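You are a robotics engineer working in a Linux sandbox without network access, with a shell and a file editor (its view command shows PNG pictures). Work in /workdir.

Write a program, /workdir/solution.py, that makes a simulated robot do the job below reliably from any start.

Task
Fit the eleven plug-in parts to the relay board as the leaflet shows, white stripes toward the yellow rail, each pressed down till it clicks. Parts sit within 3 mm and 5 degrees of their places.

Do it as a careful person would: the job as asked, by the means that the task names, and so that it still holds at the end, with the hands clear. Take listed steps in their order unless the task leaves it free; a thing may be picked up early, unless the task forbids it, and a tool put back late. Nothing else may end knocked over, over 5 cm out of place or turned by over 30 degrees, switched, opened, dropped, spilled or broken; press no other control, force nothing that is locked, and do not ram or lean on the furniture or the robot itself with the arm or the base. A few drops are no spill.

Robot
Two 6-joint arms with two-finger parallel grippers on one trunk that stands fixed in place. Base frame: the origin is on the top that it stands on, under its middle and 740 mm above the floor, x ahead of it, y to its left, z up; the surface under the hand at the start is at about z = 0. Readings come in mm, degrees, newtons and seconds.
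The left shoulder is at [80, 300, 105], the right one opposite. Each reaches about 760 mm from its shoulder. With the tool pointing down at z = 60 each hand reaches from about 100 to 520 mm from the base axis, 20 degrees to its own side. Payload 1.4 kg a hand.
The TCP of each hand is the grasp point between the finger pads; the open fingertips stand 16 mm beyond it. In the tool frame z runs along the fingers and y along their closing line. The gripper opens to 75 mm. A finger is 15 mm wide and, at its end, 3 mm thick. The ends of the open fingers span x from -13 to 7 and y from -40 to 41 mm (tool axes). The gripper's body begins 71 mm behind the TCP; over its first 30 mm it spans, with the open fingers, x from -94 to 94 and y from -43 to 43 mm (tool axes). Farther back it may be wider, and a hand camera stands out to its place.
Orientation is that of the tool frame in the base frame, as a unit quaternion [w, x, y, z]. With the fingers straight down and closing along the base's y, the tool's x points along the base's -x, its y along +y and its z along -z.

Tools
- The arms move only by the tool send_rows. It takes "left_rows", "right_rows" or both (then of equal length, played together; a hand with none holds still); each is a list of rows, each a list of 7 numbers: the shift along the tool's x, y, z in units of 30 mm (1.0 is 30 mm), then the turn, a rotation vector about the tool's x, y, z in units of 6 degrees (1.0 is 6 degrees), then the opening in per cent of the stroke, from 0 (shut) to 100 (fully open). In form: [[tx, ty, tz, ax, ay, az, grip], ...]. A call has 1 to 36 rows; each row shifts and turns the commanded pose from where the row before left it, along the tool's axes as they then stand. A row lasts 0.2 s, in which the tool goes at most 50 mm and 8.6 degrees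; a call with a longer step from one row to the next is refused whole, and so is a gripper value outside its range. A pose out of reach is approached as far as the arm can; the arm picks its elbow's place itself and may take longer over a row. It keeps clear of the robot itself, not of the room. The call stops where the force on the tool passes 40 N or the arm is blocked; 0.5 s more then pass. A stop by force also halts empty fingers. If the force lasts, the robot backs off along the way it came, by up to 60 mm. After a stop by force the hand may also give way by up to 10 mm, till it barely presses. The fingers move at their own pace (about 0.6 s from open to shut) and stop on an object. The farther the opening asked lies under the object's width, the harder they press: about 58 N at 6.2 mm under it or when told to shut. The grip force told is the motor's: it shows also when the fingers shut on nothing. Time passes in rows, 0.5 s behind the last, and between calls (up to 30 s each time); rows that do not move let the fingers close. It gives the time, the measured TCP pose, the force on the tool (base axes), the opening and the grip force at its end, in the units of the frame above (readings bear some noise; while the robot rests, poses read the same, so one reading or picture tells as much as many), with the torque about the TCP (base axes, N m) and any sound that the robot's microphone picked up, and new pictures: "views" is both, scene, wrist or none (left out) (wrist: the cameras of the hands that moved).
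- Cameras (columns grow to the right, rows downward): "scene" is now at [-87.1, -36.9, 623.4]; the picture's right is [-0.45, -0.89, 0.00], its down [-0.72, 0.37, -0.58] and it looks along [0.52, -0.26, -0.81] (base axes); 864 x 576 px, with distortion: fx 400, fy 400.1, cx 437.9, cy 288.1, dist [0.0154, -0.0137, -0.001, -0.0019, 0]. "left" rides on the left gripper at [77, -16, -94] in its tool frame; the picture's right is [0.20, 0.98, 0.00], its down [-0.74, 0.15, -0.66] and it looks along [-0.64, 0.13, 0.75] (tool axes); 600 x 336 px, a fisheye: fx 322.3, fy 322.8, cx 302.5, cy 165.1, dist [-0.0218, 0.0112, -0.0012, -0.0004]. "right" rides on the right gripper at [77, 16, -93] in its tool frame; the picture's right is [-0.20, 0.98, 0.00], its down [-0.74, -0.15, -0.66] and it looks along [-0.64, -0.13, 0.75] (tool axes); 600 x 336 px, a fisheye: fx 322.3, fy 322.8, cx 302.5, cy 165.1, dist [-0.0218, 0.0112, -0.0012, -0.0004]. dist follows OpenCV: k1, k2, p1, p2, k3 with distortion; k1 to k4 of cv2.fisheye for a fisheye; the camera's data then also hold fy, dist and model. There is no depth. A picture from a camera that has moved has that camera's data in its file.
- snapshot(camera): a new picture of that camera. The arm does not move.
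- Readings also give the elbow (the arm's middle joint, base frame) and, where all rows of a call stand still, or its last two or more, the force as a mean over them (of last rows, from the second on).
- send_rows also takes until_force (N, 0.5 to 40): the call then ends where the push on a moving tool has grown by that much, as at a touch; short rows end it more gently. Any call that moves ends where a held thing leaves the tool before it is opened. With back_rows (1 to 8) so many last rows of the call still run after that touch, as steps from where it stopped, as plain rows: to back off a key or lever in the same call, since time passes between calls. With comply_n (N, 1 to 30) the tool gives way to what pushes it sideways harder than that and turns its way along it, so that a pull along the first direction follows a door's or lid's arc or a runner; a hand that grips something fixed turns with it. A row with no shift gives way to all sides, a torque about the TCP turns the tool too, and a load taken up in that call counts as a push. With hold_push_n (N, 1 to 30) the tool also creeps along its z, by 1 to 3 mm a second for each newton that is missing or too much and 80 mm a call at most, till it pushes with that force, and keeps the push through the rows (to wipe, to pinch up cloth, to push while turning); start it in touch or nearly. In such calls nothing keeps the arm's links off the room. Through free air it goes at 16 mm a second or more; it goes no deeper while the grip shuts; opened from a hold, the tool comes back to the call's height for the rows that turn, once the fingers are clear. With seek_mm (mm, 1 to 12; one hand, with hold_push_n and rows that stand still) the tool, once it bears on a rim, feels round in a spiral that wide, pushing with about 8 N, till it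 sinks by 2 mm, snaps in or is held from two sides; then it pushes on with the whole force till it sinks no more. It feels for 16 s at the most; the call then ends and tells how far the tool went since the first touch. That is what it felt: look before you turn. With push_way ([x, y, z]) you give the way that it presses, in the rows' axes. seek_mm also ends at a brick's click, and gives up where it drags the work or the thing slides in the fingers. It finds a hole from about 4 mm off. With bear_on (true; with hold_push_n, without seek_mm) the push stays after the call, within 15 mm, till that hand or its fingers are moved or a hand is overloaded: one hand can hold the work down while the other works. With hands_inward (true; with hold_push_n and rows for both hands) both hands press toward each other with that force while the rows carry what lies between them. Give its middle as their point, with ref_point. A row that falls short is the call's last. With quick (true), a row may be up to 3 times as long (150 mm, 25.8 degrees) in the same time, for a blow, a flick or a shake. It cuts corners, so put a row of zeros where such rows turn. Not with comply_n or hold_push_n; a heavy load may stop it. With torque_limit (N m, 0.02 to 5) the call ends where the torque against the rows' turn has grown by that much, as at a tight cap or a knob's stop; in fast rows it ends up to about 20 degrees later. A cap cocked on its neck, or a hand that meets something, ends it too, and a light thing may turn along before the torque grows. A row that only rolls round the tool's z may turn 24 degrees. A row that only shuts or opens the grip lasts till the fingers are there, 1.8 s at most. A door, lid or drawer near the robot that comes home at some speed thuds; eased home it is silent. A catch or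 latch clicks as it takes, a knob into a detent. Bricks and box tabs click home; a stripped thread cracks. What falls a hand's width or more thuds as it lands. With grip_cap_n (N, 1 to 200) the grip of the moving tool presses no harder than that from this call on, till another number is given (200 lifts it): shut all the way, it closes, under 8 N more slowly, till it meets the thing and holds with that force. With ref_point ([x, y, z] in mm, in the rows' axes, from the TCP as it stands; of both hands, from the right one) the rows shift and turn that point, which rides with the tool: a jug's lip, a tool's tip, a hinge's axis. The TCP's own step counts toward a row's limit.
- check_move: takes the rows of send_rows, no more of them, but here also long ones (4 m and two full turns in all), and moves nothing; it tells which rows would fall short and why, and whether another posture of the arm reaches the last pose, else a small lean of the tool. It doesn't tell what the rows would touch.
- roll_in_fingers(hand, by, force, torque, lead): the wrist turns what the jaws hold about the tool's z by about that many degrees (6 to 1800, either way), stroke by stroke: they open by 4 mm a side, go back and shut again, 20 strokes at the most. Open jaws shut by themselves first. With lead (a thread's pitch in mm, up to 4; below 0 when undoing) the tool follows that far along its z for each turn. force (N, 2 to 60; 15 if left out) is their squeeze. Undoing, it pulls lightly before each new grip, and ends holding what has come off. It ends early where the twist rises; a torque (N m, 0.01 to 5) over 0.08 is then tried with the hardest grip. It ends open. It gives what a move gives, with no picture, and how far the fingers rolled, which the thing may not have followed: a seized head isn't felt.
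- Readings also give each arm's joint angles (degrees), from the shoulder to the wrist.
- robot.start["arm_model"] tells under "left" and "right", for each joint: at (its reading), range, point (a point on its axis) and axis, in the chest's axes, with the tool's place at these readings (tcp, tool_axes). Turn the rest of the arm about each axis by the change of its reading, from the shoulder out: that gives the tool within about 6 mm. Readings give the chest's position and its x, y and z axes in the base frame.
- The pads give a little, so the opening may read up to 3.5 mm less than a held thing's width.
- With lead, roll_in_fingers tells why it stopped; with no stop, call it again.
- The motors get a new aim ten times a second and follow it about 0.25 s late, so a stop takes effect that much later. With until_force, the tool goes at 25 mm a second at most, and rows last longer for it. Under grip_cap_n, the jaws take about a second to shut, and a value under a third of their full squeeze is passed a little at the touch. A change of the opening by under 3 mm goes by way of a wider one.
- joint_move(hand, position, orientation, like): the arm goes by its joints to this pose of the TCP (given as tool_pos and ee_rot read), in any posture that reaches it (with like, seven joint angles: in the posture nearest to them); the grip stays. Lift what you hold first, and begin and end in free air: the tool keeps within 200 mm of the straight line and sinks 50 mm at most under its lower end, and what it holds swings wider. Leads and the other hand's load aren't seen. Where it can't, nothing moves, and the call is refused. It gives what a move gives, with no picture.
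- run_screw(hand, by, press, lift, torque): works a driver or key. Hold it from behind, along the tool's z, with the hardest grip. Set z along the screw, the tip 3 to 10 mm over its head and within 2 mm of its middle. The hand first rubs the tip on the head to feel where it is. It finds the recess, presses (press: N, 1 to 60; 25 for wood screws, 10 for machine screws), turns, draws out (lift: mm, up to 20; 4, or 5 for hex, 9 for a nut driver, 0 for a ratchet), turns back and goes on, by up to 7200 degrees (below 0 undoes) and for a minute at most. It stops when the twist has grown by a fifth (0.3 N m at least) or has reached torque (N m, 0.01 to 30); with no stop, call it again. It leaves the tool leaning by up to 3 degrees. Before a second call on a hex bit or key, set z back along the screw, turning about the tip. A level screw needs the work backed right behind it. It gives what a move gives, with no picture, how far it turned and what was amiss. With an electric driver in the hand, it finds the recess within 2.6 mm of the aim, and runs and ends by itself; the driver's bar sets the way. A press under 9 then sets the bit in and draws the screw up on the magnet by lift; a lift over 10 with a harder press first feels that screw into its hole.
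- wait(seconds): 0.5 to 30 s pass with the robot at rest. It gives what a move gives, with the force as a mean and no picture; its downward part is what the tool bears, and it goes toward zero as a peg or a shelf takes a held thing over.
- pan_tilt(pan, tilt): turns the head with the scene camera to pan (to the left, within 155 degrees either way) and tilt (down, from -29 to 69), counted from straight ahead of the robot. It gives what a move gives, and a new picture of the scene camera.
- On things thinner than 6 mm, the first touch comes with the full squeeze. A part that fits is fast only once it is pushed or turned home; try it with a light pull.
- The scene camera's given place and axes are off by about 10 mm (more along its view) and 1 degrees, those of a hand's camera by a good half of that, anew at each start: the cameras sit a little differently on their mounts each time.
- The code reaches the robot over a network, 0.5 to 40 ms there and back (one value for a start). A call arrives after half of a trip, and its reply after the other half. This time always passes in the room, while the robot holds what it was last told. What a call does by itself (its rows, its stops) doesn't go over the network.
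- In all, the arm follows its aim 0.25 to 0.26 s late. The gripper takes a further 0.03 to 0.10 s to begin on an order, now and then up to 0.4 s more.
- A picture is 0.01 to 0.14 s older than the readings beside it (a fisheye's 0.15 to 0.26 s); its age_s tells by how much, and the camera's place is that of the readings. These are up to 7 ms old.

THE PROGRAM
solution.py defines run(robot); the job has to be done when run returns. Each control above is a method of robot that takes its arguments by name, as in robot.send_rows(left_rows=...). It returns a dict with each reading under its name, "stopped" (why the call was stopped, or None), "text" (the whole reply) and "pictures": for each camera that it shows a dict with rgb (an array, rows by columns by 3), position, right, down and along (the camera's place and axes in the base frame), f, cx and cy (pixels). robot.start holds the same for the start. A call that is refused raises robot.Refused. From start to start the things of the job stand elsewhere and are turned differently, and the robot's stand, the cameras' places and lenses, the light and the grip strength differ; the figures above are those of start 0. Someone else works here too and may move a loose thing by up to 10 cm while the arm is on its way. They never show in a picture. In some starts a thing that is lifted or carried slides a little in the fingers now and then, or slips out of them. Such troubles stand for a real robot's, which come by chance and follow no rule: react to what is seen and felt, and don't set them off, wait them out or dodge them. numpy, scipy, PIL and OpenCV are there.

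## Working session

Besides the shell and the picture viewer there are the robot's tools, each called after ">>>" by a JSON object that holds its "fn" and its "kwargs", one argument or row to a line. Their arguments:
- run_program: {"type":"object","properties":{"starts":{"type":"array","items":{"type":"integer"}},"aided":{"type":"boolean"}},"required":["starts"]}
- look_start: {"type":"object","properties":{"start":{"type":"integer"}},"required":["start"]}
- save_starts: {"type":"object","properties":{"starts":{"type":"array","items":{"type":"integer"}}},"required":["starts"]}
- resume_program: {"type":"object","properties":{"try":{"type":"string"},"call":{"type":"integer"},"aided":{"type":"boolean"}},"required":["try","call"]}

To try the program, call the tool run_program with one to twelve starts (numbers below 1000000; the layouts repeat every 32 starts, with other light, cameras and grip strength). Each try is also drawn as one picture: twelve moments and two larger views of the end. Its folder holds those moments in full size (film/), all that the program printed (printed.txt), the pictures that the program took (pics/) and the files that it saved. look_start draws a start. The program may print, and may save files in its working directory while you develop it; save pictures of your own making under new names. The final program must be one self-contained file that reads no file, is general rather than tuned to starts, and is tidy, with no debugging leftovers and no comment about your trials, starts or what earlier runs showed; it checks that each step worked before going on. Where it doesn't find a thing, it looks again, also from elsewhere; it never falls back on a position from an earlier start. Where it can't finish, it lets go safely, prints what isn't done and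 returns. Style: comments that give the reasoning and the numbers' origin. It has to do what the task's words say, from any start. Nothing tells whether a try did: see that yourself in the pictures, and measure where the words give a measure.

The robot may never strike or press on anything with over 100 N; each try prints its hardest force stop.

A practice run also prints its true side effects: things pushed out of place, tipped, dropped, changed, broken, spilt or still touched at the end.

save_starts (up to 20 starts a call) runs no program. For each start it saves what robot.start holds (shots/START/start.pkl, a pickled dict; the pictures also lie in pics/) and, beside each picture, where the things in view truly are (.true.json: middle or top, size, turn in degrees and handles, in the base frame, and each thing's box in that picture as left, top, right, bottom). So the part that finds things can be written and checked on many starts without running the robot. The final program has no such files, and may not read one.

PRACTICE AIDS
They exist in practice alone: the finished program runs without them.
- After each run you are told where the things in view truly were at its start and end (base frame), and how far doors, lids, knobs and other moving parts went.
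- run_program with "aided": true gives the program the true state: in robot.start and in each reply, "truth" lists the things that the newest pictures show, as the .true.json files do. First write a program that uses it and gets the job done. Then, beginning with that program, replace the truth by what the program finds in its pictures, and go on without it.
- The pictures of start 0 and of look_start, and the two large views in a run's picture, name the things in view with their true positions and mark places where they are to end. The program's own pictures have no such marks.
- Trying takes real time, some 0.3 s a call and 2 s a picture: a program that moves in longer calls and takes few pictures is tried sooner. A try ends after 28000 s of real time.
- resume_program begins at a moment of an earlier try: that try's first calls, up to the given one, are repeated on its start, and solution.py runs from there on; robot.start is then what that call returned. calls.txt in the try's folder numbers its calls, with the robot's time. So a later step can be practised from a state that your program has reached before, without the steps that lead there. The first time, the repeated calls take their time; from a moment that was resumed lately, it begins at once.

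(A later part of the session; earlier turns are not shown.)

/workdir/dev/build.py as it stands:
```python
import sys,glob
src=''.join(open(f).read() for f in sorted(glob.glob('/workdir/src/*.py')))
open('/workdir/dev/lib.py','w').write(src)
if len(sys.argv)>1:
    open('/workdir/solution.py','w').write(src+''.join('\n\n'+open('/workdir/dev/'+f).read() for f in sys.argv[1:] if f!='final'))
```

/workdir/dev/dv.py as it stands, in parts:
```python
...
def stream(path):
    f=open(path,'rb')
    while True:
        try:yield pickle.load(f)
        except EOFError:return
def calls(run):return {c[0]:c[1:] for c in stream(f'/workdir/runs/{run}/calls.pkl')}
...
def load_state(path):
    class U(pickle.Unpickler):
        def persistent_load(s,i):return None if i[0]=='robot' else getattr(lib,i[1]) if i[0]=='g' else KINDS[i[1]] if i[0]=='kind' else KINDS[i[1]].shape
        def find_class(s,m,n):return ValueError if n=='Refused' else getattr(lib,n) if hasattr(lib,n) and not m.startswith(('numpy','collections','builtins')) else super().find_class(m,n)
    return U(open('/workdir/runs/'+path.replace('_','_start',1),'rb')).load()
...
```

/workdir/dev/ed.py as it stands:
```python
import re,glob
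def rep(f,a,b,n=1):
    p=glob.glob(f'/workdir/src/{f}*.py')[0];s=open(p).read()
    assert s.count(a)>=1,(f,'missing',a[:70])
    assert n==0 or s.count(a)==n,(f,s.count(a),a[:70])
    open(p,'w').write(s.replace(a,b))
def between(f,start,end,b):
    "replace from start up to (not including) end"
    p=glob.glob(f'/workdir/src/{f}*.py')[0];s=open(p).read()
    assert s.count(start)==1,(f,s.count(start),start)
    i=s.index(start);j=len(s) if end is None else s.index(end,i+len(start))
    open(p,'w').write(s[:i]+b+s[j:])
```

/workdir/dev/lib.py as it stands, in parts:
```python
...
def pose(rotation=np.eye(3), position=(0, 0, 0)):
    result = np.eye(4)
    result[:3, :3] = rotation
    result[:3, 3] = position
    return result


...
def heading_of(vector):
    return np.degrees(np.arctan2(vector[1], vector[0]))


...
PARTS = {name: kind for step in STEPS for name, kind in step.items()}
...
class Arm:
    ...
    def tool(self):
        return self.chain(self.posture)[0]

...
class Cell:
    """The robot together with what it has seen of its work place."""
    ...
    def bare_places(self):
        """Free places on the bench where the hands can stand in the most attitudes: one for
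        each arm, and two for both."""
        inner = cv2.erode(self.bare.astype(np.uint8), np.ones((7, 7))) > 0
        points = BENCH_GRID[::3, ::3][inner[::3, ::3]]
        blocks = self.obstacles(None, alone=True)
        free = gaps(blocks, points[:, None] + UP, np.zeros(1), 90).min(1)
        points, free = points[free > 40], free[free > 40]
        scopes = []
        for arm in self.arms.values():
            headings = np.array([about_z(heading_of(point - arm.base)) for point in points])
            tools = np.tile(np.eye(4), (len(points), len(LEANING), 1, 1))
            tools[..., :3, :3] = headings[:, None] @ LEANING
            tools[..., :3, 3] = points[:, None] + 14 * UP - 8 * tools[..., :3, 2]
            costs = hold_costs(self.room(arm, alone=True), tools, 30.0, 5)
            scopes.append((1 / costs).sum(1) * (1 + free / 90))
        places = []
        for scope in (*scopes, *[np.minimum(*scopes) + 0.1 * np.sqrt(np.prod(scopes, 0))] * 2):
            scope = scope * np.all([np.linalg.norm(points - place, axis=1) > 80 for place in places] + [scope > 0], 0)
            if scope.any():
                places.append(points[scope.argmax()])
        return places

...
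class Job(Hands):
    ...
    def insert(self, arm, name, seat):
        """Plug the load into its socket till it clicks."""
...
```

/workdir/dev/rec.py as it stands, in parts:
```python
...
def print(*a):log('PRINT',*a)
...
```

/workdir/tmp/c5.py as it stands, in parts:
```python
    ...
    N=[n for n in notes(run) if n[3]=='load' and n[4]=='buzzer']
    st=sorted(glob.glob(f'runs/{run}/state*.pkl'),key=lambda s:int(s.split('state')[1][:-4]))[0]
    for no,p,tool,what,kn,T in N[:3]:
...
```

```bash
cd /workdir; cut -c1-230 runs/051_start140/log.txt
```

```text
== BZ1 call 85 pic 0 t 0 cpu 1
   ! 86 {'stopped': '17 (right hand): the arm was blocked; the commanded pose is now the measured one'}
   ! 95 {'stopped': '7 (right hand): the arm was blocked; the commanded pose is now the measured one'}
inspect 4 black [ -13.3 -622.3   13.5] -> buzzer [  -5.5 -598.2   14.1] yaw 88 tilt 89
 X 102 5 recheck the buzzer is not where it was 0.15/0.18/151
 X 102 5 pick the buzzer is not where it was 0.15/0.18/151
PRINT setback at BZ1: the buzzer is not where it was
   ! 105 {'stopped': '1 (right hand): the arm was blocked; the commanded pose is now the measured one'}
   ! 108 {'stopped': '22 (right hand): the arm was blocked (hand on something outside); the commanded '}
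 X 108 5 inspect the right arm did not arrive: stopped in row 22 (right hand): the arm was blocked (hand on something outside); the commanded pose is now the measured one 0.15/0.18/151
PRINT setback at BZ1: the right arm did not arrive: stopped in row 22 (right hand): the arm was blocked (hand on something outside); the commanded pose is now the measured one
   ! 109 {'stopped': '7 (right hand): the arm was blocked; the commanded pose is now the measured one'}
   ! 115 {'stopped': '14 (right hand): the arm was blocked; the commanded pose is now the measured one'}
inspect 10 black [ -12.5 -624.1   14. ] -> buzzer [  -6.  -597.    11.9] yaw 88 tilt 90
  recheck 11 [-0.4  4.   1.  -0.9 -2.4  0.6] 0.60/0.78/503 buzzer [  -6.3 -593.1   12.9] yaw 89 tilt 88
  picked 132 right  width 18.5 of 19.5 [-0.   0.2 23.1] [-0.  -0.8 -0.6]
  load 12 True [ 0.3  0.7  1.   1.2 -0.4 -1.6] 0.67/0.79/499 0.69/0.82/509
   ! 135 {'stopped': '19 (right hand): the arm was blocked; the commanded pose is now the measured one'}
  load 13 True [-0.3 -0.   0.4  0.7 -0.3  0.2] 0.81/0.90/592 0.82/0.87/586
   ! 138 {'stopped': '4 (right hand): the arm was blocked; the commanded pose is now the measured one'}
  approach 143 short 5.2 [ 3.4 -3.6  8.4]
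   ! 144 {'stopped': '1 (right hand): the arm was blocked; the commanded pose is now the measured one'}
   ! 145 {'stopped': '4 (right hand): the arm was blocked; the commanded pose is now the measured one'}
  recheck 14 [ 2.7 -0.5  2.1 -0.8 -0.5  0.1] 0.71/0.55/586 buzzer [ 123.9 -600.8   17.7] yaw 74 tilt 1
  set down 147
   ! 148 {'stopped': '30 (right hand): the arm was blocked; the commanded pose is now the measured one'}
  recheck 15 [ 3.4  0.1 -0.4 -0.4 -0.   0.5] 0.53/0.66/466 buzzer [ 127.3 -600.7   17.3] yaw 74 tilt 1
   ! 151 {'stopped': '2 (right hand): the arm was blocked; the commanded pose is now the measured one'}
   ! 152 {'stopped': '5 (right hand): the arm was blocked; the commanded pose is now the measured one'}
   ! 153 {'stopped': '2 (right hand): the arm was blocked; the commanded pose is now the measured one'}
   ! 154 {'stopped': '1 (right hand): the arm was blocked; the commanded pose is now the measured one'}
   ! 155 {'stopped': '4 (right hand): the arm was blocked; the commanded pose is now the measured one'}
  picked 155 right  width 18.4 of 19.5 [-0.   2.2 21.6] [-0.  -0.2 -1. ]
  load 16 True [-1.3  0.4  0.4 -0.   0.3  0.2] 1.00/0.86/867 1.00/0.89/871
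  load 17 True [ 0.1 -0.1  0.2 -0.2 -0.8 -0.6] 1.00/0.79/817 1.00/0.79/817
  load 18 True [ 0.1  0.  -0.1 -0.   0.   0.2] 1.00/0.80/789 1.00/0.79/785
  push 172 buzzer True 3:7.3 o3:3.0 7:-0.9! end [ 2.5 -0.4 -0.9  0.3 -0.3 -0.1] F [1.5 0.6 4.3] z [-0.2 -0.  -1. ]
  seated 19 buzzer True 1.00/0.64/759 0.46/0.30/310
== U1 call 178 pic 19 t 362 cpu 26
inspect 21 purple [ 327.8 -368.6   16. ] -> processor module [ 354.5 -360.6   12.7] yaw -19 tilt 0
  recheck 22 [ 0.3  1.5 -0.6 -0.2 -0.   0.3] 0.63/0.44/939 processor module [ 354.7 -359.2   12.1] yaw -19 tilt 0
  picked 193 right  width 38.8 of 40.0 [ 0.   0.  17.5] [ 0.   0.2 -1. ]
  load 23 True [ 1.5  0.2 -0.5  0.3  0.3 -0.2] 0.94/0.55/1428 0.93/0.57/1460
  load 24 True [-0.1 -0.   0.3  0.   0.9  0.1] 0.93/0.68/1444 0.93/0.67/1446
  load 25 True [ 0.3  0.1 -0.7 -0.2 -1.4 -0.1] 0.93/0.58/1418 0.93/0.59/1419
  push 209 processor module True 3:6.1 o3:5.6 7:3.2 12:1.6 17:-2.3! end [-1.6  0.6 -2.3  0.5 -0.6 -0. ] F [-0.9  0.3 13.1] z [ 0.2  0.  -1. ]
  seated 26 processor module True 0.75/0.75/1260 0.42/0.55/752
end ['BZ1', 'U1']
```

```bash
cd /workdir; export OMP_NUM_THREADS=1 OPENBLAS_NUM_THREADS=1; python3 - <<'E'
import sys;sys.path.insert(0,'dev')
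from dv import *
for n,name,k,r in stream('runs/051_start140/calls.pkl'):
    if 99<n<116 and name=='send_rows':
        print(n,name,len(k.get('right_rows',[])),r.get('right_joint angles'),r.get('right_tool_pos'),r.get('right_ft_force'),str(r.get('stopped'))[:90])
for run in('050_start140/state35.pkl','050_start140/state85.pkl'):
    c=load_state(run);c=c[0] if isinstance(c,tuple) else c
    a=c.arms['right'];print(a.errors,a.stand,c.survey.stands['right'],c.survey.stands['scene'],c.board.pose[:3,3],heading_of(c.board.pose[:,0]),c.survey.mounts if hasattr(c.survey,'mounts') else '')
    print('tool',a.tool[:3,3],'reading',a.reading[:3,3])
    print(c.bare_places())
E
cat src/44_survey.py
```

```text
103 send_rows 4 [-74.4, -49.0, 0.0, 171.8, 5.0, 155.5, 95.4] [-13.3, -534.1, 86.7] [-11.0, -0.8, 0.7] None
104 send_rows 4 [-73.3, -69.3, 0.0, 169.2, 29.7, 156.4, 87.7] [-22.4, -494.7, 98.4] [-17.8, -1.8, 0.8] None
105 send_rows 3 [-73.1, -70.5, 0.0, 169.1, 30.4, 155.7, 80.3] [-21.8, -491.1, 95.5] [-1.8, 2.1, 1.8] stopped in row 1 (right hand): the arm was blocked; the commanded pose is now the measured
106 send_rows 3 [-64.1, -64.2, 0.0, 163.5, 46.1, 162.8, 76.9] [-19.7, -470.6, 98.4] [-12.8, -4.3, 2.5] None
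107 send_rows 23 [-64.0, -64.5, 0.0, 163.9, 42.5, 163.1, 61.3] [-22.6, -468.1, 99.1] [-0.2, 0.5, 0.2] None
108 send_rows 22 [-122.5, -8.9, 0.0, 121.5, 52.2, 91.7, 84.0] [-61.7, -563.3, 93.1] [-1.9, -1.3, 1.1] stopped in row 22 (right hand): the arm was blocked (hand on something outside); the comma
109 send_rows 7 [-130.1, 14.5, 0.0, 101.5, 59.2, 77.5, 94.8] [-108.7, -622.4, 81.5] [-1.0, -2.3, -0.1] stopped in row 7 (right hand): the arm was blocked; the commanded pose is now the measured
112 send_rows 17 [-90.8, -9.5, 0.0, 126.1, 34.0, 130.5, 66.1] [-21.8, -616.9, 103.0] [-0.2, 1.5, -0.6] None
115 send_rows 14 [-107.4, 13.6, 0.0, 94.0, 62.1, 108.2, 69.5] [-60.3, -642.0, 101.1] [0.7, 0.9, -1.1] stopped in row 14 (right hand): the arm was blocked; the commanded pose is now the measure


# -------------------------------------------------------------------------------------- calibration

class Thing:
    """Something whose pose is known to within `doubt` mm. `resting` things stand flat, at their
    present height."""

    def __init__(self, kind, shape, frame, resting=True, doubt=0.0):
        self.kind, self.shape, self.resting, self.doubt = kind, shape, resting, doubt
        self.pose = self.first_pose = frame

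    @property
    def middle(self):
        return apply(self.pose, self.shape.middle)

    @property
    def body(self):
        return self.shape, self.pose

    def block(self):
        """Its place is in doubt, but not its height."""
        sideways = self.doubt * np.sqrt(1 - np.minimum(self.pose[2, :3] ** 2, 1))
        return Block(self.pose, self.shape.low - sideways, self.shape.high + sideways)

    def prior(self, shift, angle, height, tilt):
        """Stiffness of the pose; `height` and `tilt` count for a resting thing only."""
        if self.resting:
            return stiffness([shift, shift, height], [tilt, tilt, angle])
        return stiffness(shift, angle)


def lever(arm_length):
    """Turns a twist about one point into the twist about a point this far from it."""
    matrix = np.eye(6)
    matrix[:3, 3:] = np.cross(np.eye(3), arm_length).T
    return matrix


class Survey:
    """Finds the joints' errors, the cameras' true mounts and the things' poses that together
    explain all pictures best (least squares). It gets better with every thing looked at."""

    # What is left unexplained in a camera's pose, in mm and degrees.
    UNEXPLAINED = np.linalg.inv(stiffness(0.4, 0.1))
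    # All poses are reckoned from where the board was first seen, on a level bench. Against
    # that the whole robot may be off by centimetres and lean by a degree; its three columns
    # agree among themselves far better.
    STANDS = np.linalg.inv(np.kron(np.ones((3, 3)), np.linalg.inv(stiffness([25, 25, 5], [0.8, 1.2, 3])))
                           + np.kron(np.eye(3), np.linalg.inv(stiffness(1, [0.15, 0.15, 0.01]))))

    def __init__(self, arms):
        self.arms, self.sightings, self.weighed = arms, [], 0
        # For each camera: the twist of its mount, in its own axes.
        self.mounts = {name: np.zeros(6) for name in ("left", "right", "scene")}
        # And the twist of what carries it (an arm or the neck) against the level bench.
        self.stands = {name: np.zeros(6) for name in self.mounts}

    def mount(self, camera):
        drawn = drawn_mount(camera) if camera in self.arms else np.eye(4)
        return drawn @ pose(turn(self.mounts[camera][3:]), self.mounts[camera][:3])

    def place(self, picture):
        """Give a picture the pose that the calibration now tells for it."""
        if picture.camera not in self.arms:
            picture.pose = twisted(picture.told, self.stands["scene"], np.zeros(3)) @ self.mount("scene")
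            return
        arm = self.arms[picture.camera]
        picture.tool, picture.joints, picture.axes = arm.chain(picture.read + (arm.errors * picture.causes).sum(0))
        picture.pose = picture.tool @ self.mount(picture.camera)
        picture.fingers = [(picture.finger_shape, picture.tool)]

    def add(self, picture, fit, thing=None):
        """Note a fit in one picture, in the camera's axes. Without a thing it is of the fingers."""
        axes = np.kron(np.eye(2), picture.pose[:3, :3])
        information, pull = axes.T @ fit.information @ axes, axes.T @ fit.pull
        pivot = apply(inverse(picture.pose), fit.pivot)
        spread = lever(pivot) @ self.UNEXPLAINED @ lever(pivot).T
        softening = np.linalg.inv(np.eye(6) + information @ spread)
        view = copy.copy(picture)
        view.raw = view.rgb = view.features = None
        self.sightings.append((view, thing, inverse(picture.pose) @ fit.pose, pivot,
                               softening @ information, softening @ pull))

    def solve(self, pictures, wary=False):
        """Improve all unknowns, and place these pictures anew. Unless `wary`, the newest
        sightings are believed however far they are from what was thought."""
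        self.weighed = len(self.sightings) if wary else self.weighed
        things = list(dict.fromkeys(thing for _, thing, *_ in self.sightings if thing))
        mount_at = {name: 6 * i for i, name in enumerate(self.mounts)}
        stand_at = {name: 18 + 6 * i for i, name in enumerate(self.stands)}
        arm_at = {name: 36 + 18 * i for i, name in enumerate(self.arms)}
        thing_at = {thing: 72 + 6 * i for i, thing in enumerate(things)}
        # The task gives the cameras' errors: 10 mm and 1 degree, about half that on a hand.
        priors = block_diag(
            *[stiffness([4, 4, 7], 0.5)] * 2, stiffness([10, 10, 20], 1), self.STANDS,
            *[np.diag(ERROR_SPREADS.ravel() ** -2)] * 2,
            *[stiffness(0.1, 0.05) if thing.shape is BOARD else thing.prior(100, 30, 0.25, 0.6) for thing in things])
        for _ in range(2 if wary else 3):
            now = np.concatenate(
                [*self.mounts.values(), *self.stands.values()]
                + [(arm.errors - USUAL_ERRORS).ravel() for arm in self.arms.values()]
                + [twist_between(t.first_pose, t.pose, t.middle) for t in things])
            matrix, vector = priors.copy(), -priors @ now
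            for count, (picture, thing, relative, pivot, information, pull) in enumerate(self.sightings):
                self.place(picture)
                columns = [mount_at[picture.camera] + np.arange(6)]
                slopes = [-lever(pivot)]
                if thing:
                    to_camera = np.kron(np.eye(2), picture.pose[:3, :3].T)
                    point = apply(picture.pose, pivot)
                    columns += [thing_at[thing] + np.arange(6), stand_at[picture.camera] + np.arange(6)]
                    slopes += [to_camera @ lever(point - thing.middle), -to_camera @ lever(point)]
                    if picture.camera in self.arms:
                        swings = np.c_[np.cross(picture.axes, point - picture.joints), picture.axes]
                        columns.append(arm_at[picture.camera] + np.arange(18))
                        slopes += [-to_camera @ np.radians(swings.T) * cause for cause in picture.causes]
                predicted = inverse(picture.pose) @ (thing.pose if thing else picture.tool)
                miss = twist_between(predicted, relative, pivot)
                columns, slopes = np.concatenate(columns), np.hstack(slopes)
                # A fit that has gone wrong disagrees with all the others, and is weighed down.
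                trust = 1 / (1 + miss @ information @ miss / 40) if count < self.weighed else 1
                matrix[np.ix_(columns, columns)] += trust * slopes.T @ information @ slopes
                vector[columns] += trust * slopes.T @ (information @ miss + pull)
            step = np.linalg.solve(matrix, vector)
            for name, at in mount_at.items():
                self.mounts[name] = self.mounts[name] + step[at:at + 6]
            for name, at in stand_at.items():
                self.stands[name] = self.stands[name] + step[at:at + 6]
            for name, at in arm_at.items():
                self.arms[name].stand = twisted(np.eye(4), self.stands[name], np.zeros(3))
                self.arms[name].errors = self.arms[name].errors + step[at:at + 18].reshape(3, 6)
            for thing, at in thing_at.items():
                thing.pose = twisted(thing.pose, step[at:at + 6], thing.middle)
        self.weighed = len(self.sightings)
        for picture in pictures:
            self.place(picture)Traceback (most recent call last):
  File "<stdin>", line 7, in <module>
  File "/workdir/dev/dv.py", line 73, in load_state
    return U(open('/workdir/runs/'+path.replace('_','_start',1),'rb')).load()
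             ~~~~^^^^^^^^^^^^^^^^^^^^^^^^^^^^^^^^^^^^^^^^^^^^^^^^^^^^
FileNotFoundError: [Errno 2] No such file or directory: '/workdir/runs/050_startstart140/state35.pkl'
```

View /workdir/runs/051_start140/film.png

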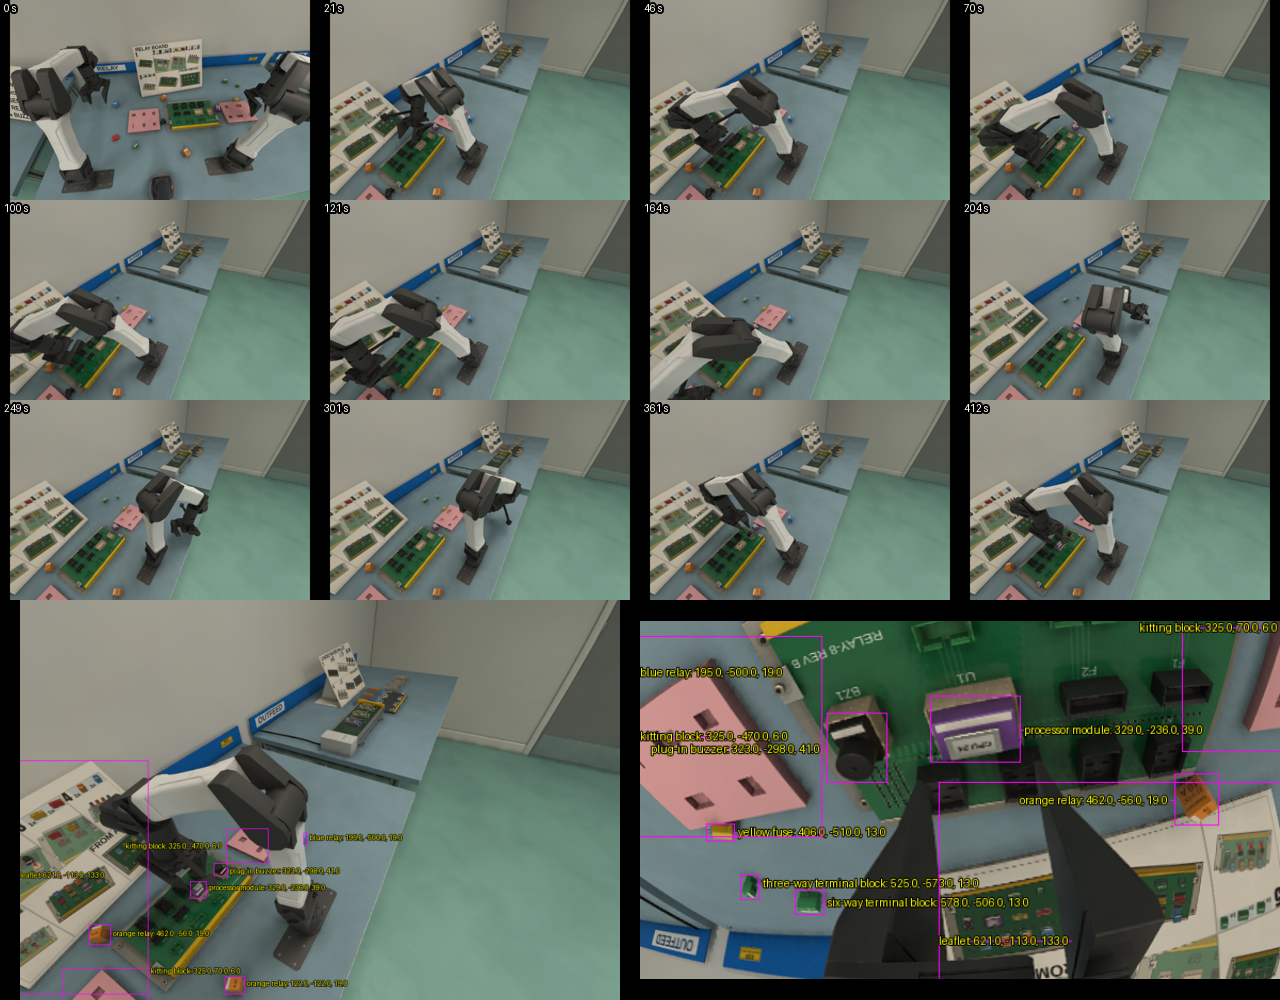

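```bash
cd /workdir; export OMP_NUM_THREADS=1 OPENBLAS_NUM_THREADS=1; cp dev/lib.py dev/lib_old.py; python3 - <<'E'
import sys;sys.path.insert(0,'dev')
from ed import *
rep('60','''        scopes = []
        for arm in self.arms.values():
            headings''','''        # Beside and behind the arms' bases the bench's edge is near, and the calibration, made
        # at the board, holds less well; such places count for less.
        worth = (1 + free / 90) * np.interp(points[:, 0], (40, 130), (0.3, 1))
        scopes = []
        for arm in self.arms.values():
            headings''')
rep('60','scopes.append((1 / costs).sum(1) * (1 + free / 90))','scopes.append((1 / costs).sum(1) * worth)')
E
python3 dev/build.py final; python3 dev/lint.py; cat > tmp/bp.py <<'E'
import sys;sys.path.insert(0,'dev')
from dv import *
import lib_old
for run in('050_140/state35.pkl',):
    c=load_state(run);c=c[0] if isinstance(c,tuple) else c
    print(np.array(lib_old.Cell.bare_places(c))[:,:2].tolist(),np.array(c.bare_places())[:,:2].tolist())
    for name in PARTS:pass
for f in sorted(glob.glob('runs/04[3-5]_start*')):
    st=sorted(glob.glob(f+'/state*.pkl'),key=lambda s:int(s.split('state')[-1][:-4]))
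    for s in st[1:2]:
        try:
            c=load_state(s[5:].replace('_start','_'));c=c[0] if isinstance(c,tuple) else c
            a,b=np.array(lib_old.Cell.bare_places(c))[:,:2].astype(int).tolist(),np.array(c.bare_places())[:,:2].astype(int).tolist()
            print(s[5:],a,'same' if a==b else b,flush=True)
        except Exception as e:print(s,repr(e))
E
time timeout 100 python3 tmp/bp.py
```

```text
3305 lines
[[290.0, 310.0], [-40.0, -590.0], [170.0, -80.0], [80.0, 70.0]] [[290.0, 310.0], [140.0, -650.0], [170.0, -80.0], [170.0, -200.0]]
043_start100/state59.pkl [[320, 280], [230, -530], [260, 100], [110, -110]] same
043_start102/state142.pkl [[290, 340], [260, -440], [170, -110], [50, -110]] [[290, 340], [260, -440], [170, -110], [200, -230]]
043_start115/state82.pkl [[320, 310], [260, -440], [140, 100], [140, -80]] same
043_start96/state70.pkl [[320, 250], [50, -590], [230, 100], [170, -110]] [[320, 250], [140, -590], [230, 100], [170, -110]]
044_start104/state116.pkl [[320, 280], [260, -500], [170, -110], [140, 70]] same
044_start116/state147.pkl [[290, 220], [260, -440], [140, -110], [140, 100]] same
044_start118/state73.pkl [[290, 340], [230, -440], [140, -110], [170, 130]] same
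044_start99/state78.pkl [[320, 310], [230, -470], [170, -110], [200, 130]] same
045_start101/state68.pkl [[290, 400], [20, -620], [170, 70], [140, -110]] [[290, 400], [140, -620], [170, 70], [140, -110]]
045_start120/state116.pkl [[260, 160], [230, -530], [80, -140], [-10, -140]] [[260, 160], [230, -530], [80, -140], [290, 280]]
045_start124/state68.pkl [[-40, 700], [230, -470], [140, -110], [290, 130]] [[260, 430], [230, -470], [140, -110], [290, 130]]
045_start97/state73.pkl [[290, 370], [-10, -560], [170, 100], [140, -110]] [[290, 370], [140, -560], [170, 100], [140, -110]]
real	0m14.751s
user	0m13.534s
sys	0m0.093s
```

```bash
cd /workdir; cp solution.py tmp/final_052.py; md5sum solution.py; diff tmp/final_048.py solution.py
```

```text
79a4cf480a63cf680a43805f9af8ecc2  solution.py
838c838
<     def play_rows(self, postures, rest, anew=False, **options):
---
>     def play_rows(self, postures, rest, anew=False, pressing=False, **options):
856c856,860
<             hard = any(words in (self.reply["stopped"] or "") for words in ("passed its limit", "blocked"))
---
>             stopped = self.reply["stopped"] or ""
>             if "blocked" in stopped and not pressing and not shortfall and self.rests_at_aim():
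>                 self.aim, self.halts = self.reading, 0
>                 continue
>             hard = "passed its limit" in stopped or "blocked" in stopped
860c864
<             if self.reply["stopped"] or shortfall:
---
>             if stopped or shortfall:
864a869,873
>     def rests_at_aim(self):
>         """The arm is as near its aim as soft joints come, and feels no more than their friction.
>         It has arrived then, even where the robot calls it blocked."""
>         return np.linalg.norm((self.reading - self.aim)[:3, 3]) < 20 and np.linalg.norm(self.force) < 10
> 
878c887
<         done = self.play_rows(stations[:1] + self.through(stations), rest)
---
>         done = self.play_rows(stations[:1] + self.through(stations), rest, pressing=True)
1847a1857,1859
>         # Beside and behind the arms' bases the bench's edge is near, and the calibration, made
>         # at the board, holds less well; such places count for less.
>         worth = (1 + free / 90) * np.interp(points[:, 0], (40, 130), (0.3, 1))
1855c1867
<             scopes.append((1 / costs).sum(1) * (1 + free / 90))
---
>             scopes.append((1 / costs).sum(1) * worth)
```

>>> {"fn": "run_program", "kwargs": {
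  "starts": [140,172,141,142,143,149]
}}

```text
start 140: the program ran to its end; ended at 1539 s after 786 calls; force stops 5, the hardest at 40 N; side effects: none; picture: runs/052_start140/film.png
truly, at the start (base frame, mm): blue relay middle [447.0, 237.0, 19.0], turned -84.0 degrees; orange relay middle [122.0, -122.0, 19.0], turned 115.0 degrees; orange relay middle [462.0, -56.0, 19.0], turned 47.0 degrees; blue relay middle [195.0, -500.0, 19.0], turned 100.0 degrees; red fuse middle [239.0, 216.0, 5.0], turned -74.0 degrees; yellow fuse middle [406.0, -510.0, 13.0], turned 130.0 degrees; processor module middle [354.0, -361.0, 13.0], turned -19.0 degrees; plug-in buzzer middle [299.0, -36.0, 14.0], turned -138.0 degrees; three-way terminal block middle [525.0, -573.0, 13.0], turned 170.0 degrees; six-way terminal block middle [578.0, -506.0, 13.0], turned 84.0 degrees; four-way terminal block middle [181.0, 111.0, 13.0], turned -39.0 degrees; kitting block middle [325.0, -470.0, 6.0], turned -90.0 degrees; kitting block middle [325.0, 70.0, 6.0], turned -90.0 degrees
truly, at the end (base frame, mm): blue relay middle [381.0, -266.0, 45.0], turned -90.0 degrees; orange relay middle [381.0, -166.0, 45.0], turned -90.0 degrees; orange relay middle [381.0, -216.0, 46.0], turned -90.0 degrees; blue relay middle [381.0, -116.0, 45.0], turned -90.0 degrees; red fuse middle [329.0, -116.0, 40.0], turned 90.0 degrees; yellow fuse middle [329.0, -172.0, 40.0], turned 90.0 degrees; processor module middle [329.0, -236.0, 39.0], turned -90.0 degrees; plug-in buzzer middle [323.0, -298.0, 41.0], turned -90.0 degrees; three-way terminal block middle [278.0, -116.0, 39.0], turned -91.0 degrees; six-way terminal block middle [278.0, -176.0, 39.0], turned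 -90.0 degrees; four-way terminal block middle [278.0, -240.0, 39.0], turned -89.0 degrees; kitting block middle [325.0, -470.0, 6.0], turned -90.0 degrees
setback at BZ1: no free way
setback at F2: the right arm did not arrive: None
setback at F2: the right arm cannot be drawn back
setback at K4: the part is out of reach
setback at X1: the 3-way terminal block is not where it was
setback at X1: the 3-way terminal block is not where it was
setback at X2: the 6-way terminal block is not where it was
all eleven parts are fitted

start 172: the program ran to its end; ended at 2731 s after 1428 calls; force stops 1, the hardest at 40 N; side effects: none; picture: runs/052_start172/film.png
truly, at the start (base frame, mm): blue relay middle [447.0, 237.0, 19.0], turned -84.0 degrees; orange relay middle [122.0, -122.0, 19.0], turned 115.0 degrees; orange relay middle [462.0, -56.0, 19.0], turned 47.0 degrees; blue relay middle [195.0, -500.0, 19.0], turned 100.0 degrees; red fuse middle [239.0, 216.0, 5.0], turned -74.0 degrees; yellow fuse middle [406.0, -510.0, 13.0], turned 130.0 degrees; processor module middle [354.0, -361.0, 13.0], turned -19.0 degrees; plug-in buzzer middle [299.0, -36.0, 14.0], turned -138.0 degrees; three-way terminal block middle [525.0, -573.0, 13.0], turned 170.0 degrees; six-way terminal block middle [578.0, -506.0, 13.0], turned 84.0 degrees; four-way terminal block middle [181.0, 111.0, 13.0], turned -39.0 degrees; kitting block middle [325.0, -470.0, 6.0], turned -90.0 degrees; kitting block middle [325.0, 70.0, 6.0], turned -90.0 degrees
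truly, at the end (base frame, mm): blue relay middle [381.0, -266.0, 45.0], turned -90.0 degrees; orange relay middle [381.0, -216.0, 45.0], turned -90.0 degrees; orange relay middle [381.0, -166.0, 46.0], turned -90.0 degrees; blue relay middle [381.0, -116.0, 45.0], turned -90.0 degrees; red fuse middle [329.0, -116.0, 40.0], turned 90.0 degrees; yellow fuse middle [329.0, -172.0, 40.0], turned 90.0 degrees; processor module middle [329.0, -236.0, 39.0], turned -90.0 degrees; plug-in buzzer middle [323.0, -298.0, 41.0], turned -90.0 degrees; three-way terminal block middle [278.0, -116.0, 39.0], turned -90.0 degrees; six-way terminal block middle [278.0, -176.0, 39.0], turned -90.0 degrees; four-way terminal block middle [278.0, -240.0, 39.0], turned -90.0 degrees; kitting block middle [325.0, -470.0, 6.0], turned -90.0 degrees
setback at BZ1: the fingers met something 24 mm early
setback at BZ1: the buzzer has slipped out
setback at BZ1: the fingers met something 7 mm early
setback at BZ1: the fingers closed to 0.0 mm, not 19.5
setback at F2: the fingers closed to 0.0 mm, not 30.0
setback at F2: the right arm did not arrive: None
setback at F2: the right arm did not arrive: stopped in row 12 (right hand): the arm was blocked; the commanded pose is now the measured one
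setback at X1: the 3-way terminal block is not where it was
setback at X1: the part is out of reach
setback at X1: the 3-way terminal block does not click in X1
setback at X2: the 6-way terminal block is not where it was
setback at X2: the 6-way terminal block is not where it was
setback at X2: the fingers met something 4 mm early
setback at X2: the fingers closed to 14.3 mm, not 30.0
setback at X2: the right arm did not arrive: None
setback at freeing the right hand: the right arm did not arrive: None
setback at freeing the right hand: the right arm did not arrive: None
setback at X2: the fingers met something 9 mm early
all eleven parts are fitted

start 141: the program ran to its end; ended at 889 s after 517 calls; force stops 0; side effects: none; picture: runs/052_start141/film.png
truly, at the start (base frame, mm): blue relay middle [114.0, -131.0, 19.0], turned -79.0 degrees; orange relay middle [251.0, 234.0, 19.0], turned -49.0 degrees; orange relay middle [324.0, -56.0, 23.0], turned 83.0 degrees; blue relay middle [183.0, -274.0, 19.0], turned -116.0 degrees; red fuse middle [441.0, -25.0, 5.0], turned -161.0 degrees; yellow fuse middle [326.0, -575.0, 5.0], turned -172.0 degrees; processor module middle [476.0, -465.0, 13.0], turned 172.0 degrees; plug-in buzzer middle [129.0, -14.0, 16.0], turned 29.0 degrees; three-way terminal block middle [353.0, -646.0, 13.0], turned -154.0 degrees; six-way terminal block middle [441.0, -271.0, 13.0], turned -128.0 degrees; four-way terminal block middle [328.0, 230.0, 13.0], turned -63.0 degrees; kitting block middle [278.0, -458.0, 6.0], turned -93.0 degrees; kitting block middle [325.0, 70.0, 6.0], turned -90.0 degrees; leaflet middle [619.0, -108.0, 133.0], turned -86.0 degrees
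truly, at the end (base frame, mm): blue relay middle [381.0, -266.0, 45.0], turned -90.0 degrees; orange relay middle [381.0, -216.0, 45.0], turned -90.0 degrees; orange relay middle [381.0, -166.0, 45.0], turned -90.0 degrees; blue relay middle [381.0, -116.0, 45.0], turned -90.0 degrees; red fuse middle [329.0, -116.0, 40.0], turned 90.0 degrees; yellow fuse middle [329.0, -172.0, 40.0], turned 90.0 degrees; processor module middle [329.0, -236.0, 39.0], turned -90.0 degrees; plug-in buzzer middle [323.0, -298.0, 41.0], turned -90.0 degrees; three-way terminal block middle [278.0, -116.0, 39.0], turned -90.0 degrees; six-way terminal block middle [278.0, -176.0, 39.0], turned -90.0 degrees; four-way terminal block middle [278.0, -240.0, 39.0], turned -90.0 degrees; kitting block middle [278.0, -458.0, 6.0], turned -93.0 degrees
all eleven parts are fitted

start 142: the program ran to its end; ended at 1010 s after 560 calls; force stops 0; side effects: none; picture: runs/052_start142/film.png
truly, at the start (base frame, mm): blue relay middle [143.0, 56.0, 19.0], turned -98.0 degrees; orange relay middle [490.0, 58.0, 19.0], turned 47.0 degrees; orange relay middle [373.0, -35.0, 18.0], turned -178.0 degrees; blue relay middle [151.0, -234.0, 19.0], turned -17.0 degrees; red fuse middle [144.0, -55.0, 5.0], turned -150.0 degrees; yellow fuse middle [294.0, -443.0, 5.0], turned 8.0 degrees; processor module middle [473.0, -551.0, 16.0], turned 124.0 degrees; plug-in buzzer middle [460.0, -122.0, 16.0], turned 102.0 degrees; three-way terminal block middle [221.0, -556.0, 13.0], turned 177.0 degrees; six-way terminal block middle [168.0, -349.0, 13.0], turned -80.0 degrees; four-way terminal block middle [433.0, -74.0, 13.0], turned -85.0 degrees; kitting block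 middle [325.0, 70.0, 6.0], turned -90.0 degrees; kitting block middle [386.0, -471.0, 6.0], turned -78.0 degrees
truly, at the end (base frame, mm): blue relay middle [381.0, -266.0, 45.0], turned -90.0 degrees; orange relay middle [381.0, -216.0, 45.0], turned -90.0 degrees; orange relay middle [381.0, -166.0, 45.0], turned -90.0 degrees; blue relay middle [381.0, -116.0, 45.0], turned -90.0 degrees; red fuse middle [329.0, -116.0, 40.0], turned 90.0 degrees; yellow fuse middle [329.0, -172.0, 40.0], turned 90.0 degrees; processor module middle [329.0, -236.0, 39.0], turned -90.0 degrees; plug-in buzzer middle [323.0, -298.0, 41.0], turned -90.0 degrees; three-way terminal block middle [278.0, -116.0, 39.0], turned -90.0 degrees; six-way terminal block middle [278.0, -176.0, 39.0], turned -90.0 degrees; four-way terminal block middle [278.0, -240.0, 39.0], turned -90.0 degrees
all eleven parts are fitted

start 143: the program ran to its end; ended at 1397 s after 726 calls; force stops 0; side effects: none; picture: runs/052_start143/film.png
truly, at the start (base frame, mm): blue relay middle [350.0, -36.0, 14.0], turned -126.0 degrees; orange relay middle [387.0, -12.0, 12.0], turned 137.0 degrees; orange relay middle [121.0, -199.0, 19.0], turned 100.0 degrees; blue relay middle [379.0, -337.0, 19.0], turned -24.0 degrees; red fuse middle [116.0, 117.0, 5.0], turned 82.0 degrees; yellow fuse middle [752.0, -464.0, 5.0], turned -88.0 degrees; processor module middle [567.0, -294.0, 15.0], turned 169.0 degrees; plug-in buzzer middle [521.0, -107.0, 16.0], turned -97.0 degrees; three-way terminal block middle [668.0, -266.0, 13.0], turned -27.0 degrees; six-way terminal block middle [655.0, -227.0, 13.0], turned 33.0 degrees; four-way terminal block middle [258.0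, -225.0, 13.0], turned -18.0 degrees; kitting block middle [633.0, -385.0, 6.0], turned -45.0 degrees; kitting block middle [252.0, 19.0, 6.0], turned -38.0 degrees; leaflet middle [649.0, 6.0, 133.0], turned -40.0 degrees
truly, at the end (base frame, mm): blue relay middle [528.0, -201.0, 45.0], turned -45.0 degrees; orange relay middle [457.0, -131.0, 45.0], turned -45.0 degrees; orange relay middle [493.0, -166.0, 45.0], turned -45.0 degrees; blue relay middle [422.0, -95.0, 45.0], turned -45.0 degrees; red fuse middle [386.0, -132.0, 40.0], turned 135.0 degrees; yellow fuse middle [425.0, -172.0, 40.0], turned 135.0 degrees; processor module middle [470.0, -217.0, 39.0], turned -45.0 degrees; plug-in buzzer middle [510.0, -265.0, 41.0], turned -44.0 degrees; three-way terminal block middle [349.0, -168.0, 39.0], turned -45.0 degrees; six-way terminal block middle [392.0, -211.0, 39.0], turned -45.0 degrees; four-way terminal block middle [437.0, -256.0, 39.0], turned -45.0 degrees
all eleven parts are fitted

start 149: the program ran to its end; ended at 1651 s after 852 calls; force stops 0; side effects: none; picture: runs/052_start149/film.png
truly, at the start (base frame, mm): blue relay middle [96.0, 69.0, 19.0], turned 105.0 degrees; orange relay middle [297.0, 203.0, 19.0], turned 127.0 degrees; orange relay middle [420.0, -14.0, 19.0], turned -173.0 degrees; blue relay middle [399.0, -325.0, 19.0], turned -124.0 degrees; red fuse middle [312.0, -88.0, 7.0], turned 101.0 degrees; yellow fuse middle [815.0, -344.0, 5.0], turned -99.0 degrees; processor module middle [644.0, -249.0, 13.0], turned -153.0 degrees; plug-in buzzer middle [431.0, 91.0, 16.0], turned -169.0 degrees; three-way terminal block middle [448.0, -435.0, 13.0], turned -16.0 degrees;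 six-way terminal block middle [575.0, -295.0, 8.0], turned 101.0 degrees; four-way terminal block middle [252.0, -322.0, 13.0], turned -114.0 degrees; kitting block middle [633.0, -385.0, 6.0], turned -45.0 degrees; kitting block middle [251.0, -4.0, 6.0], turned -45.0 degrees; leaflet middle [695.0, -79.0, 133.0], turned -41.0 degrees
truly, at the end (base frame, mm): blue relay middle [528.0, -201.0, 45.0], turned -45.0 degrees; orange relay middle [492.0, -166.0, 45.0], turned -45.0 degrees; orange relay middle [458.0, -131.0, 45.0], turned -45.0 degrees; blue relay middle [422.0, -95.0, 45.0], turned -45.0 degrees; red fuse middle [386.0, -132.0, 40.0], turned 135.0 degrees; yellow fuse middle [425.0, -172.0, 40.0], turned 135.0 degrees; processor module middle [470.0, -217.0, 39.0], turned -45.0 degrees; plug-in buzzer middle [510.0, -265.0, 41.0], turned -45.0 degrees; three-way terminal block middle [349.0, -168.0, 39.0], turned -45.0 degrees; six-way terminal block middle [392.0, -211.0, 39.0], turned -45.0 degrees; four-way terminal block middle [437.0, -256.0, 39.0], turned -45.0 degrees
all eleven parts are fitted
```

```bash
cd /workdir; md5sum solution.py tmp/final_052.py; ls -la --time-style=full-iso runs/052_start*/printed.txt
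```

```text
79a4cf480a63cf680a43805f9af8ecc2  solution.py
79a4cf480a63cf680a43805f9af8ecc2  tmp/final_052.py
-rw-r--r-- 1 agent agent  376 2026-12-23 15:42:38.675090255 +0000 runs/052_start140/printed.txt
-rw-r--r-- 1 agent agent   28 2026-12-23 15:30:41.763122451 +0000 runs/052_start141/printed.txt
-rw-r--r-- 1 agent agent   28 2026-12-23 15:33:37.807114545 +0000 runs/052_start142/printed.txt
-rw-r--r-- 1 agent agent   28 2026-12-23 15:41:24.759093575 +0000 runs/052_start143/printed.txt
-rw-r--r-- 1 agent agent   28 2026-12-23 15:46:08.083080851 +0000 runs/052_start149/printed.txt
-rw-r--r-- 1 agent agent 1108 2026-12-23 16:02:17.555037313 +0000 runs/052_start172/printed.txt
```

```bash
cd /workdir; export OMP_NUM_THREADS=1 OPENBLAS_NUM_THREADS=1; python3 - <<'E'
import cv2,numpy as np
ims=[]
for s in(140,172,141,142,143,149):
    im=cv2.imread(f'runs/052_start{s}/film.png')[600:].copy()
    im=cv2.resize(im,None,fx=.75,fy=.75,interpolation=cv2.INTER_AREA);cv2.putText(im,str(s),(20,30),0,1,(0,0,255),2);ims.append(im)
cv2.imwrite('tmp/ends_052.png',np.vstack([np.hstack(ims[i:i+2]) for i in(0,2,4)]))
E
python3 -m py_compile solution.py && python3 dev/lint.py; grep -n "open(\|pickle\|truth" solution.py | head; ls runs/052_start172/film runs/052_start172/pics | tail -5
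```

```text
3305 lines
984_right.png
987_right.json
987_right.png
990_right.json
990_right.png
```

View /workdir/tmp/ends_052.png

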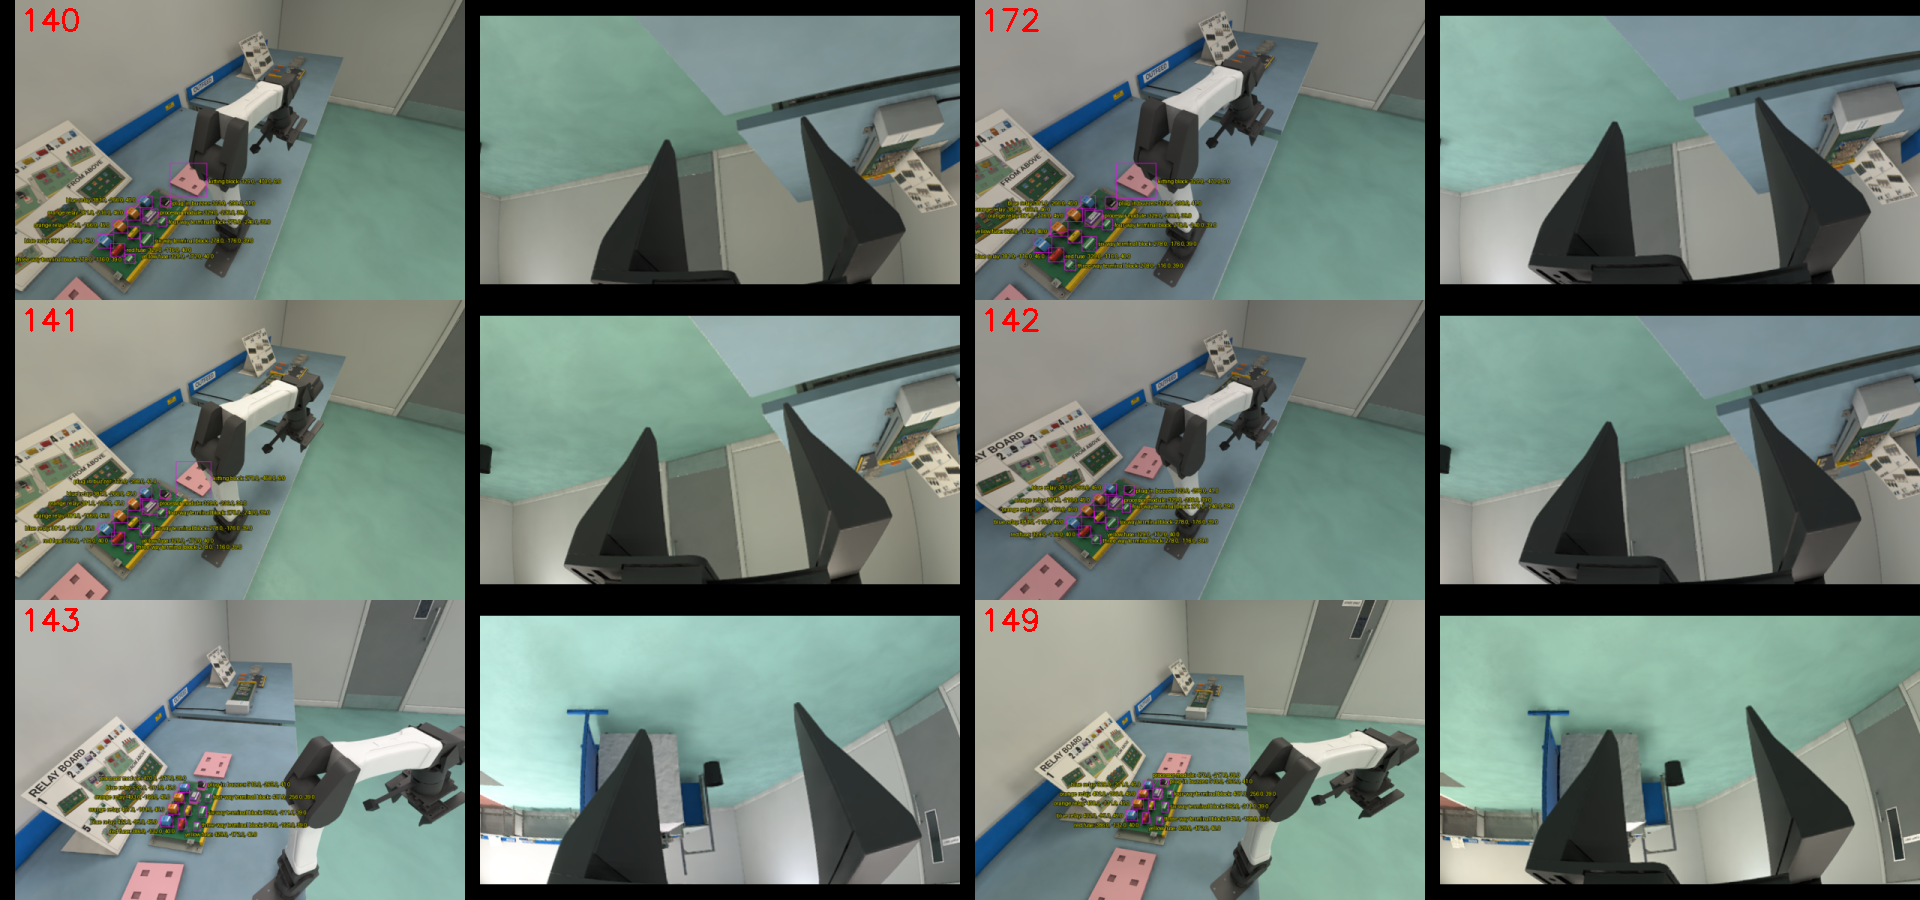

